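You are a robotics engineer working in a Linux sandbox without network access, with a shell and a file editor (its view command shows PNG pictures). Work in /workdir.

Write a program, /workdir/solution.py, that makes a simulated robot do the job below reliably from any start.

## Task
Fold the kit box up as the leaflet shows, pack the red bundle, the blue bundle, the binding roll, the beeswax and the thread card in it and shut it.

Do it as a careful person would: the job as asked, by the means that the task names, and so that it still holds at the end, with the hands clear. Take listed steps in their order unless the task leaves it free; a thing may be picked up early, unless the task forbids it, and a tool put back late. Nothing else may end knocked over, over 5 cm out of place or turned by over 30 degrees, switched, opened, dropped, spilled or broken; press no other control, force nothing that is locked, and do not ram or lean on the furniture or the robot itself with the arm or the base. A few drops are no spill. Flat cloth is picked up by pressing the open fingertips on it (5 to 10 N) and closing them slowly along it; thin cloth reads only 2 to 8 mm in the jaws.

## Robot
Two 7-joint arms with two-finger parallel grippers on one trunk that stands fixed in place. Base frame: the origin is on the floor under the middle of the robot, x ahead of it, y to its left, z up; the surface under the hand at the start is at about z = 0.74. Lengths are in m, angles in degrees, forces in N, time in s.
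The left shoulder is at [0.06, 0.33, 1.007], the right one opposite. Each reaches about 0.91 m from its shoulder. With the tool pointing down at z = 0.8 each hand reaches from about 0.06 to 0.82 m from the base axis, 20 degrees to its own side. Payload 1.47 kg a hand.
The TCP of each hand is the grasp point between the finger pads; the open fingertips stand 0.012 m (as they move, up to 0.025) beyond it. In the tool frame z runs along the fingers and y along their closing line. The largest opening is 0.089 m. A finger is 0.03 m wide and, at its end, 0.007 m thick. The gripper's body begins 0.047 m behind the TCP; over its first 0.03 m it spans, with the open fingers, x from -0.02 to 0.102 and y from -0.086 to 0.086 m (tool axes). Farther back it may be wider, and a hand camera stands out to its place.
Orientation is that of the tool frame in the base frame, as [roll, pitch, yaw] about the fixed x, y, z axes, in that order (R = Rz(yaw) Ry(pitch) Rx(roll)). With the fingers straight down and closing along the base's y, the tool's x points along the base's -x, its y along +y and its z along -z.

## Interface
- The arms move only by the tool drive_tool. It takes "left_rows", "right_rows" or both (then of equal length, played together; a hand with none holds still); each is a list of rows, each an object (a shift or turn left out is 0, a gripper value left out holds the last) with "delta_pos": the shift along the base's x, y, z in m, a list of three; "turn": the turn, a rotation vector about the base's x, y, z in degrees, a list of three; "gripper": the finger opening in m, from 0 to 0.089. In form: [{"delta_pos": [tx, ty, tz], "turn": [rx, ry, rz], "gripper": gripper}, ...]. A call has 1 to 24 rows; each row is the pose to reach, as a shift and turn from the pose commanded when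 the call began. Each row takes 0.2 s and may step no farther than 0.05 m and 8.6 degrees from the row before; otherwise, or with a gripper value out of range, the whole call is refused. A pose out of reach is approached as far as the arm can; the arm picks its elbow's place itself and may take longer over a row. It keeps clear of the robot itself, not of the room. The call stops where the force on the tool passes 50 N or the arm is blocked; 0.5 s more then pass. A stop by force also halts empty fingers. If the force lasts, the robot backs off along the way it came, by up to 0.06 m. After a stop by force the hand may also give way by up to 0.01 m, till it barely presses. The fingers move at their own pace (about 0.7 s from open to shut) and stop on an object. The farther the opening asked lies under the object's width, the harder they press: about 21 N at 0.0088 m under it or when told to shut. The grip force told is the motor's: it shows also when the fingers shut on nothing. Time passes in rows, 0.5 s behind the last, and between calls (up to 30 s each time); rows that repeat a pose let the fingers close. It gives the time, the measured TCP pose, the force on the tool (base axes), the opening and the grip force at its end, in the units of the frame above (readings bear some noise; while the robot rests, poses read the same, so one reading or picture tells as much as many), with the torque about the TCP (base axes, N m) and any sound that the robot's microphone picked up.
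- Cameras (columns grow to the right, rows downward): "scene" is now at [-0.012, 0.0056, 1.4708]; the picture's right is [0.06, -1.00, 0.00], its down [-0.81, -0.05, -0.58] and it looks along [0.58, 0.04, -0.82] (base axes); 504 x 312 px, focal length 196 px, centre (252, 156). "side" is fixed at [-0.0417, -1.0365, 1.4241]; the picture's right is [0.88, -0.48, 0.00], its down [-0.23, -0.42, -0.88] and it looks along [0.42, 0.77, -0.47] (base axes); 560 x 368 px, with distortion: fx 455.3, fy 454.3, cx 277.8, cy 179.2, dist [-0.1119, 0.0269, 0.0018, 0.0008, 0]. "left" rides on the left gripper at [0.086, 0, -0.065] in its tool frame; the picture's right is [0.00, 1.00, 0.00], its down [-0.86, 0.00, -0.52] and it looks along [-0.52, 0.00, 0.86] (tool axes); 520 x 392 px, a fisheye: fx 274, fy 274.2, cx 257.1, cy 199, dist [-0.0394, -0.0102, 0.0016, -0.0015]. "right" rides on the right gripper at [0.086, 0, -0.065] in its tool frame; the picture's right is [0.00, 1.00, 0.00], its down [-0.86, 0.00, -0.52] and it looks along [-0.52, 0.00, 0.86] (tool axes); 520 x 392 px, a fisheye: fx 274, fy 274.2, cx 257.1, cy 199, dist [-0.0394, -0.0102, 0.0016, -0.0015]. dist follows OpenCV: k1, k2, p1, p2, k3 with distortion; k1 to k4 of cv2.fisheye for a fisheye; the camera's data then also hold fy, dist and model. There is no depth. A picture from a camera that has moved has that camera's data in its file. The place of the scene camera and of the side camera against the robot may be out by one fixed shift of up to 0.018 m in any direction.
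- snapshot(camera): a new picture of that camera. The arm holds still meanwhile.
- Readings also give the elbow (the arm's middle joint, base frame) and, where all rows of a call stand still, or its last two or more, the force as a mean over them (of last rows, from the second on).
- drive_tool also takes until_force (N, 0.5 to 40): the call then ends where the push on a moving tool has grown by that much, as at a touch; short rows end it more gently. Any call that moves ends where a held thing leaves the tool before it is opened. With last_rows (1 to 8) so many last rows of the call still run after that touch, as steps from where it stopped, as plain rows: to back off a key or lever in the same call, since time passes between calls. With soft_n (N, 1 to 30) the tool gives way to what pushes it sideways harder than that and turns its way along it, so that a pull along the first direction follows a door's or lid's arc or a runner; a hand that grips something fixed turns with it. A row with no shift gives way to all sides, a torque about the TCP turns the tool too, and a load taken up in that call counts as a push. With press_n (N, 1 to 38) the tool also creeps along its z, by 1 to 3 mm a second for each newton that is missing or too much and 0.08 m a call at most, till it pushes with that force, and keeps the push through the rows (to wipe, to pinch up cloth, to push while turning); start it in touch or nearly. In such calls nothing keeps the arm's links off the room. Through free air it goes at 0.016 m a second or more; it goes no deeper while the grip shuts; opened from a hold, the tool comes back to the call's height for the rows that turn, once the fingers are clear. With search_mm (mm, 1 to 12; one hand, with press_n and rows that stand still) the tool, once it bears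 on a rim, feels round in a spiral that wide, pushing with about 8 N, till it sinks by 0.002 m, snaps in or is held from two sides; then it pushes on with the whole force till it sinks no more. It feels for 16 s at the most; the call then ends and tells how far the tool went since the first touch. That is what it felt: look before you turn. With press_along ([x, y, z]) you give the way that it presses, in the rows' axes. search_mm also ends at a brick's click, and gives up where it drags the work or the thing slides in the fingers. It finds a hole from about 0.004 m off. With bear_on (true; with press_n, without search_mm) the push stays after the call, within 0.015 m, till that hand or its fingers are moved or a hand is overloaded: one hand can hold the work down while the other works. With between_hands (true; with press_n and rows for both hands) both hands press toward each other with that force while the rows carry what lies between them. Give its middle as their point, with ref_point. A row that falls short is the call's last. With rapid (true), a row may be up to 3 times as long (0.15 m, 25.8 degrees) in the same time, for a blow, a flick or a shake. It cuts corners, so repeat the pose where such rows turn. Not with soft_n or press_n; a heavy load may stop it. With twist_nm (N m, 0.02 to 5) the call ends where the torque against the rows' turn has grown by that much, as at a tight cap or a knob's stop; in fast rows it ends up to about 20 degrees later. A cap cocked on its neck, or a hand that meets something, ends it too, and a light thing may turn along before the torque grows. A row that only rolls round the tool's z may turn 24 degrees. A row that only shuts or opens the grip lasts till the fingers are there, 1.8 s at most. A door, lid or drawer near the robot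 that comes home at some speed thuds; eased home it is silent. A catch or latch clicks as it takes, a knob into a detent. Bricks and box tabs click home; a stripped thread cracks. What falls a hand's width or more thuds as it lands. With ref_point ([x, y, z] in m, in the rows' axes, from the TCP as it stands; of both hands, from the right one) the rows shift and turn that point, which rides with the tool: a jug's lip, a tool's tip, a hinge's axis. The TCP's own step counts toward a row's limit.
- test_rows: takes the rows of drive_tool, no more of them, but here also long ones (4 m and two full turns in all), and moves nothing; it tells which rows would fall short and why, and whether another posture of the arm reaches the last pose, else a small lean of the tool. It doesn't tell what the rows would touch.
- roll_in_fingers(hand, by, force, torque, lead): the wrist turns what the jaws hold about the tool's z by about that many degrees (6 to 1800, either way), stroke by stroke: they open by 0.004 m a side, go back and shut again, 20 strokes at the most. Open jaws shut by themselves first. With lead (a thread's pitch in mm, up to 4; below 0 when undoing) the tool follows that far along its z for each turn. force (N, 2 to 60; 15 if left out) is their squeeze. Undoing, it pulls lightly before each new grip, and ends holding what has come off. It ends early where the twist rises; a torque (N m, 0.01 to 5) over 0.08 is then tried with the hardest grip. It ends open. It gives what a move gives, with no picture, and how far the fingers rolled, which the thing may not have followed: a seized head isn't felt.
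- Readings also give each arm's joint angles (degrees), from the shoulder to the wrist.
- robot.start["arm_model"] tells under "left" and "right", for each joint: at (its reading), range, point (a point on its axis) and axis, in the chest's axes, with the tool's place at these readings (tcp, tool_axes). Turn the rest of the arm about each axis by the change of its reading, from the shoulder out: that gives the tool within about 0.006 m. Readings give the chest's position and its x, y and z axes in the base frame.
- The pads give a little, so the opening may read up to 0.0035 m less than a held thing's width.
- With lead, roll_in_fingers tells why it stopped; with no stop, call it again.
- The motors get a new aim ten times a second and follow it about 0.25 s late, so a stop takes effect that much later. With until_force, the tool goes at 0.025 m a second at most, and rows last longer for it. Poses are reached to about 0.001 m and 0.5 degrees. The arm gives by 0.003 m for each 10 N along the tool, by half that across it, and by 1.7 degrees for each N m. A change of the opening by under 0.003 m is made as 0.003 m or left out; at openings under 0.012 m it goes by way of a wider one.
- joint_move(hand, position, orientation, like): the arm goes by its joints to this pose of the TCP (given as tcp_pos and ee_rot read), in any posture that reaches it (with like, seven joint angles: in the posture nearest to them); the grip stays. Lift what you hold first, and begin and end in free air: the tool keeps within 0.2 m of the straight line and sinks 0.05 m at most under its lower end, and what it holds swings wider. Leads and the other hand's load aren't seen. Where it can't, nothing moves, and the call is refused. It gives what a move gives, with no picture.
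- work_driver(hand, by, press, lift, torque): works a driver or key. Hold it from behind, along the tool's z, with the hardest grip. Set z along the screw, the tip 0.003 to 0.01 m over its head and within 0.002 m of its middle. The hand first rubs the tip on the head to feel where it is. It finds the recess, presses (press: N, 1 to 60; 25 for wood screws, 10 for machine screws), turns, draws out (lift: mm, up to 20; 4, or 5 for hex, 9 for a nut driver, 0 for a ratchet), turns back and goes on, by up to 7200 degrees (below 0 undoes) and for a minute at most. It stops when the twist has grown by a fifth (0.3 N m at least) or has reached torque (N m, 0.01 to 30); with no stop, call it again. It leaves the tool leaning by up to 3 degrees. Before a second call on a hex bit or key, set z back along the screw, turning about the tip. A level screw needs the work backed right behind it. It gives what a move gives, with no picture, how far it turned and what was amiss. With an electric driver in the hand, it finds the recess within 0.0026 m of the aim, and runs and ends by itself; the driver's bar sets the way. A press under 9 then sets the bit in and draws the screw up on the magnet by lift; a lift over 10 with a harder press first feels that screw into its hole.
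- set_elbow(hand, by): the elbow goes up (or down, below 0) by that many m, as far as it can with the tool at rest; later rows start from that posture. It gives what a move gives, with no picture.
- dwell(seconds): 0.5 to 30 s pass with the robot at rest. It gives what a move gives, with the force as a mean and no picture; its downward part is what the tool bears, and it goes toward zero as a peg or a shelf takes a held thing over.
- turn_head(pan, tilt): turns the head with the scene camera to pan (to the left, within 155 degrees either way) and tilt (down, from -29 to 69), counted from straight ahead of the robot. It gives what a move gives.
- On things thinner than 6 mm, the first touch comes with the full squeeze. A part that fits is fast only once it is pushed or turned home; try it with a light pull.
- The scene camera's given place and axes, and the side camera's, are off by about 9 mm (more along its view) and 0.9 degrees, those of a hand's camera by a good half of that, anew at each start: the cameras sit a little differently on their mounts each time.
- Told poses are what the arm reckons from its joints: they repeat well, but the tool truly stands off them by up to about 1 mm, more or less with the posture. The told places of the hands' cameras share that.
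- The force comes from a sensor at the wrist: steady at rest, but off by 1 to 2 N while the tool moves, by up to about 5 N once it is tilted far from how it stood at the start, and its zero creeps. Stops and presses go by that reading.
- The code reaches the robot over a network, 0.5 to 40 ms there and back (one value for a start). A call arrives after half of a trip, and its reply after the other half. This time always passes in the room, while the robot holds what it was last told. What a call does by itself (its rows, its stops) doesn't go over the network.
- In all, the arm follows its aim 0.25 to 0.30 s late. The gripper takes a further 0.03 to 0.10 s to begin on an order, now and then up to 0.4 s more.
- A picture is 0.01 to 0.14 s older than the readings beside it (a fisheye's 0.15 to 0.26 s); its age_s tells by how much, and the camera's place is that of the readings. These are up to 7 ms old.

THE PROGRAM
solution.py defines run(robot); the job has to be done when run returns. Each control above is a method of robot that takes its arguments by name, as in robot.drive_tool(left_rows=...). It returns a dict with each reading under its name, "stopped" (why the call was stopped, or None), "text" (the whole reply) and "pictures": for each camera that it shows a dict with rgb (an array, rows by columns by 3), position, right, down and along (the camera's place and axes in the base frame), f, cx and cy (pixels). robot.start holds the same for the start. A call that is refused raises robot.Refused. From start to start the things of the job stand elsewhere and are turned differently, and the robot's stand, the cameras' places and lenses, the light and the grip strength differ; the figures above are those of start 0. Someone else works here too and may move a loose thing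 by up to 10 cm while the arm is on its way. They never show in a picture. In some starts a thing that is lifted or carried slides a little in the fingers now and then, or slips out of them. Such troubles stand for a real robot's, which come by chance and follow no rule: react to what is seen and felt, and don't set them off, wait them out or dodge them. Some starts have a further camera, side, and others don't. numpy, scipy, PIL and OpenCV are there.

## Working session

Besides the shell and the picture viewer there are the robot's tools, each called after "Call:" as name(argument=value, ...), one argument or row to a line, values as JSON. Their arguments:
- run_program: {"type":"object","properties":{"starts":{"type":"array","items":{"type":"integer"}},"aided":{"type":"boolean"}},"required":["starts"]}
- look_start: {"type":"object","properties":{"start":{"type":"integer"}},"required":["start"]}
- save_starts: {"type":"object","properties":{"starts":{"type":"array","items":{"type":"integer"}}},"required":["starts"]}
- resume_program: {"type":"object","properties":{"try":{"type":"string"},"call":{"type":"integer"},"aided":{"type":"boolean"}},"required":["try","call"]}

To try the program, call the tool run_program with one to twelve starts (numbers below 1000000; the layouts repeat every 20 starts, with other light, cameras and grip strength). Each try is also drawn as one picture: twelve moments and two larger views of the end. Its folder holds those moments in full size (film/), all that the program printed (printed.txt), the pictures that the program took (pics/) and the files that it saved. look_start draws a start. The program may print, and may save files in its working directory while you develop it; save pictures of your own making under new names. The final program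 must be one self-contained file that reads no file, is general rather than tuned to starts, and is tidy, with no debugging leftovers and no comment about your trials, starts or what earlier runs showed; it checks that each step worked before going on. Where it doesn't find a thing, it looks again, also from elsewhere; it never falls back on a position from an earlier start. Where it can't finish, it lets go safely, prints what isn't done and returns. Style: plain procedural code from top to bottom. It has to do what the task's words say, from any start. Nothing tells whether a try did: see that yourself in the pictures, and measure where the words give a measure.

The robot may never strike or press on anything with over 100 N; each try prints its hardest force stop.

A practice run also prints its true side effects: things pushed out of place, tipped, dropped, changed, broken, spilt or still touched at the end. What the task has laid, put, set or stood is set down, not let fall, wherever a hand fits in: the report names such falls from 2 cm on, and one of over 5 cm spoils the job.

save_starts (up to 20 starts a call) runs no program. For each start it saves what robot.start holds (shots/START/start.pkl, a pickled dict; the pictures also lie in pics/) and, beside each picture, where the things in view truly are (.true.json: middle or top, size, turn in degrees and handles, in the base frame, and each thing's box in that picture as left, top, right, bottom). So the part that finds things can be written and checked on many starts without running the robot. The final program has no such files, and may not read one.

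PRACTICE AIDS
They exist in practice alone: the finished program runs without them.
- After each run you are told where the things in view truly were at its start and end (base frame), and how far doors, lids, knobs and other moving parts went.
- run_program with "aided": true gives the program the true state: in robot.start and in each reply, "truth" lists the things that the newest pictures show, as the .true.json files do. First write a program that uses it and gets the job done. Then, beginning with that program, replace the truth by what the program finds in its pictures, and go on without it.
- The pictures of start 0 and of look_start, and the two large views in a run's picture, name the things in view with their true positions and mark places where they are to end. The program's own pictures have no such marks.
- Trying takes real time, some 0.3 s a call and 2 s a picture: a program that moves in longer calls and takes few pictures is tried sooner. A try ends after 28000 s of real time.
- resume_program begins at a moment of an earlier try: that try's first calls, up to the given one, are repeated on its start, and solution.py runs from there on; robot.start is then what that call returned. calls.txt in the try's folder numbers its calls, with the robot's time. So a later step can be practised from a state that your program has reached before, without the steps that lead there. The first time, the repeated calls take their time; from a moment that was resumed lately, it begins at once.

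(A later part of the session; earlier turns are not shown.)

```bash
cd /workdir && python3 - <<'E'
import re,collections
rows=collections.OrderedDict()
cur=[]
for l in open('/tmp/near.txt'):
    run=l.split()[0]
    if run<'066': continue
    m=re.search(r'(preload|lifted) t=\S+ (\w) \[(.*?)\] F \[(.*?)\]',l)
    if not m: 
        print('      ^^^^ SLIP'); continue
    p=[float(x) for x in m[3].split()]; f=[float(x) for x in m[4].split()]
    if m[1]=='preload': cur.append((p,f))
    else:
        print(run[:3],run[9:].ljust(4),m[2],len(cur),'z',[c[0][2] for c in cur],'Fz',[round(c[1][2]) for c in cur],'last',cur[-1][0][:2],cur[-1][1],'-> ',p,f)
        cur=[]
E
```

```text
066 200  r 5 z [-0.1, -0.2, -0.2, -0.2, -0.2] Fz [6, 10, 3, 4, 5] last [-137.4, 5.1] [-16.4, -2.3, 4.6] ->  [-123.3, 4.2, 23.0] [0.2, 0.4, -0.0]
      ^^^^ SLIP
066 200  r 4 z [-0.2, -0.2, -0.2, -0.1] Fz [7, 11, 3, 5] last [-140.1, 4.8] [-15.9, -2.5, 4.6] ->  [-135.1, 3.2, 19.0] [-15.5, -2.3, 0.3]
066 201  l 5 z [-0.3, -0.1, -0.0, 0.1, 0.1] Fz [7, 10, 3, 4, 5] last [-135.7, 5.2] [-15.5, -2.1, 4.7] ->  [-138.5, 4.4, 19.7] [-15.2, -0.4, 1.0]
066 202  r 4 z [0.2, 0.5, 0.5, 0.5] Fz [6, 10, 3, 4] last [-138.0, 5.2] [-14.7, -1.9, 4.2] ->  [-137.8, 4.8, 19.5] [-15.8, -2.9, 0.6]
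066 205  r 4 z [-0.4, 0.0, -0.1, 0.2] Fz [5, 10, 3, 5] last [-138.8, 5.4] [-15.5, -1.9, 4.6] ->  [-136.5, 4.0, 18.8] [-15.5, -2.7, 0.4]
066 208  r 4 z [0.1, 0.3, 0.3, 0.4] Fz [6, 10, 3, 4] last [-137.2, 5.5] [-15.0, -1.6, 4.1] ->  [-137.8, 4.4, 19.8] [-15.4, -1.4, 0.8]
066 209  r 5 z [-0.1, 0.1, -0.0, 0.1, 0.1] Fz [7, 10, 3, 3, 4] last [-138.0, 4.8] [-15.6, -2.5, 4.0] ->  [-137.1, 3.8, 19.6] [-14.5, -2.4, 0.5]
066 212  l 5 z [1.1, 1.2, 1.3, 1.3, 1.3] Fz [6, 10, 3, 3, 5] last [-138.3, 4.9] [-16.0, -2.0, 4.6] ->  [-136.9, 3.6, 20.4] [-13.9, -1.7, -0.0]
066 214  r 5 z [-0.4, -0.2, -0.2, -0.2, -0.2] Fz [6, 10, 3, 4, 4] last [-138.5, 5.0] [-15.5, -1.8, 4.5] ->  [-136.7, 4.0, 18.6] [-13.7, -1.1, 0.1]
066 216  r 5 z [-0.3, -0.3, 0.1, -0.0, 0.2] Fz [9, 11, 2, 2, 3] last [-136.9, 4.5] [-15.0, -0.8, 3.0] ->  [-138.1, 3.1, 19.2] [-15.6, -2.3, 1.1]
066 217  r 4 z [-0.2, -0.2, -0.2, -0.1] Fz [7, 11, 3, 4] last [-139.7, 4.9] [-15.5, -2.2, 4.5] ->  [-136.8, 4.0, 19.5] [-15.7, -2.3, 1.2]
066 218  r 5 z [-0.5, -0.6, -0.7, -0.5, -0.5] Fz [7, 10, 3, 4, 5] last [-137.8, 5.5] [-16.8, -1.4, 4.6] ->  [-137.6, 4.5, 19.1] [-16.0, -2.5, 1.5]
066 219  r 5 z [-0.3, -0.3, -0.1, 0.1, -0.2] Fz [7, 10, 4, 3, 4] last [-136.9, 4.9] [-16.0, -2.5, 3.9] ->  [-137.4, 4.0, 19.5] [-16.4, -3.2, 1.7]
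070 303  r 4 z [-0.8, -1.0, -0.9, -1.0] Fz [7, 9, 3, 4] last [-139.9, 4.6] [-14.8, -0.3, 3.5] ->  [-125.0, 3.6, 21.6] [-0.1, 0.0, -0.0]
      ^^^^ SLIP
070 303  r 5 z [-1.1, -0.9, -0.9, -0.7, -0.7] Fz [6, 11, 2, 2, 3] last [-138.5, 4.1] [-15.4, -1.5, 3.1] ->  [-137.3, 3.3, 19.1] [-15.3, -2.5, 1.2]
070 304  r 6 z [-0.1, -0.1, 0.2, 0.0, 0.3, 0.4] Fz [8, 11, 3, 3, 3, 4] last [-136.5, 4.3] [-16.2, -1.7, 3.9] ->  [-138.0, 4.0, 20.1] [-15.1, -1.0, 1.3]
070 305  r 5 z [0.2, 0.3, 0.2, 0.5, 0.7] Fz [6, 10, 3, 3, 5] last [-137.8, 5.6] [-15.7, -2.6, 4.8] ->  [-137.7, 4.6, 19.7] [-15.1, -1.4, 0.5]
070 306  r 5 z [0.7, 0.7, 0.8, 0.7, 0.7] Fz [6, 9, 4, 2, 4] last [-135.8, 5.0] [-15.2, -1.0, 3.5] ->  [-138.2, 3.8, 20.6] [-15.1, -1.7, 0.8]
070 307  r 5 z [-0.5, -0.3, -0.3, -0.2, -0.2] Fz [7, 10, 3, 4, 3] last [-138.2, 4.8] [-15.6, -1.2, 2.6] ->  [-136.3, 3.6, 18.6] [-14.1, -1.4, 0.0]
070 310  r 5 z [-0.1, 0.0, -0.2, -0.2, -0.2] Fz [7, 11, 2, 4, 5] last [-136.9, 5.2] [-16.2, -1.2, 4.6] ->  [-137.8, 3.6, 19.6] [-15.3, -1.5, 1.0]
070 311  r 5 z [0.3, 0.0, 0.0, 0.1, 0.1] Fz [6, 10, 3, 4, 4] last [-138.8, 5.3] [-16.0, -1.6, 4.3] ->  [-113.0, 4.1, 23.0] [-0.2, 0.1, 0.2]
      ^^^^ SLIP
070 311  r 6 z [-0.1, -0.2, 0.0, 0.0, 0.1, 0.1] Fz [7, 11, 3, 4, 2, 3] last [-136.4, 4.4] [-15.2, -1.6, 2.6] ->  [-138.2, 3.9, 18.2] [-15.7, -2.6, 0.5]
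070 312  l 5 z [-0.5, -0.4, -0.3, -0.3, -0.4] Fz [6, 10, 2, 3, 4] last [-138.1, 4.8] [-15.7, -2.2, 4.4] ->  [-136.6, 4.1, 18.1] [-14.7, -1.4, 0.2]
070 313  r 5 z [1.1, 1.2, 1.4, 1.3, 1.4] Fz [6, 9, 5, 2, 3] last [-133.3, 6.2] [-15.7, -1.3, 2.8] ->  [-139.4, 5.3, 19.7] [-15.6, -2.1, -0.3]
070 315  r 4 z [-0.3, -0.1, -0.1, -0.0] Fz [6, 10, 3, 4] last [-138.0, 5.2] [-14.5, -2.0, 3.9] ->  [-137.8, 4.3, 18.8] [-15.4, -1.4, 0.6]
070 316  r 5 z [-0.8, -0.5, -0.6, -0.7, -0.7] Fz [8, 11, 1, 2, 3] last [-138.2, 4.9] [-15.6, -0.8, 2.8] ->  [-138.2, 4.1, 18.8] [-15.0, -1.7, 0.5]
070 317  r 4 z [-0.1, -0.1, -0.0, 0.2] Fz [6, 10, 4, 4] last [-137.9, 4.6] [-15.0, -1.8, 4.1] ->  [-137.3, 3.3, 19.1] [-15.1, -2.1, -0.0]
074 1004 r 4 z [0.2, 0.1, 0.4, 0.2] Fz [6, 10, 3, 4] last [-139.0, 5.2] [-14.8, -1.2, 3.6] ->  [-118.8, 4.0, 22.8] [0.1, -0.1, 0.2]
      ^^^^ SLIP
074 1004 r 5 z [0.4, 0.4, 0.3, 0.4, 0.4] Fz [6, 10, 3, 4, 5] last [-137.7, 6.0] [-16.7, -1.5, 4.8] ->  [-137.3, 4.7, 19.9] [-16.1, -1.0, 0.6]
074 1008 r 4 z [1.1, 1.3, 1.1, 1.2] Fz [6, 10, 4, 5] last [-136.6, 5.7] [-15.5, -1.7, 4.6] ->  [-111.7, 3.5, 24.3] [-0.2, 0.0, -0.1]
      ^^^^ SLIP
074 1008 r 6 z [1.0, 1.2, 1.3, 1.3, 1.2, 1.2] Fz [6, 10, 4, 5, 3, 5] last [-134.8, 5.2] [-15.9, -3.2, 4.6] ->  [-137.6, 4.8, 21.5] [-16.0, -2.2, 1.4]
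075 1110 r 5 z [0.1, 0.3, 0.3, 0.6, 0.4] Fz [6, 10, 4, 2, 3] last [-135.7, 4.4] [-15.2, -1.6, 3.0] ->  [-137.5, 4.1, 19.3] [-15.9, -1.6, 1.1]
075 1111 r 5 z [-0.1, -0.0, 0.3, 0.2, 0.2] Fz [6, 10, 3, 4, 5] last [-137.6, 4.6] [-16.6, -3.2, 5.4] ->  [-137.8, 3.6, 19.3] [-16.0, -2.6, 0.8]
075 1112 l 5 z [-0.3, -0.4, -0.1, -0.1, -0.1] Fz [6, 10, 3, 3, 4] last [-136.2, 5.6] [-15.2, -0.7, 3.7] ->  [-138.3, 4.1, 18.4] [-15.3, -1.6, 0.7]
075 1113 r 4 z [0.4, 0.5, 0.5, 0.5] Fz [6, 9, 4, 5] last [-137.8, 5.3] [-15.2, -0.8, 4.9] ->  [-136.4, 4.3, 19.5] [-14.7, -1.2, 0.3]
075 1114 r 5 z [-1.0, -1.0, -0.7, -0.8, -0.8] Fz [6, 9, 3, 4, 3] last [-136.5, 6.2] [-14.5, -1.2, 2.9] ->  [-138.0, 4.4, 18.0] [-15.4, -1.4, 0.1]
075 1115 r 5 z [0.5, 0.3, 0.6, 0.8, 0.8] Fz [6, 10, 3, 3, 4] last [-138.3, 5.3] [-15.8, -1.8, 4.3] ->  [-110.9, 3.7, 24.0] [0.2, 0.8, 0.1]
      ^^^^ SLIP
075 1115 r 5 z [0.2, 0.6, 0.6, 0.5, 0.5] Fz [6, 10, 3, 4, 5] last [-136.7, 6.2] [-16.2, -2.7, 4.6] ->  [-137.3, 4.8, 19.8] [-15.2, -2.1, 0.6]
075 1116 r 5 z [-0.2, 0.0, -0.2, 0.2, 0.0] Fz [8, 10, 2, 3, 3] last [-137.5, 4.3] [-15.4, -0.9, 3.3] ->  [-136.8, 3.3, 19.5] [-15.3, -1.7, 0.8]
075 1117 r 4 z [-0.2, -0.1, -0.2, 0.0] Fz [6, 10, 2, 3] last [-139.5, 5.1] [-14.5, -1.1, 3.4] ->  [-135.8, 3.9, 18.4] [-13.4, -0.8, -0.8]
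075 1118 r 5 z [-0.2, -0.0, 0.3, -0.0, -0.0] Fz [7, 10, 2, 4, 4] last [-137.6, 5.0] [-16.2, -1.4, 4.4] ->  [-136.6, 4.1, 19.9] [-13.7, -0.7, 0.0]
075 1119 r 5 z [-1.0, -1.0, -0.6, -0.9, -0.8] Fz [6, 10, 4, 2, 4] last [-138.7, 5.4] [-16.0, -2.3, 4.1] ->  [-138.8, 4.5, 18.1] [-16.1, -1.9, 1.1]
```

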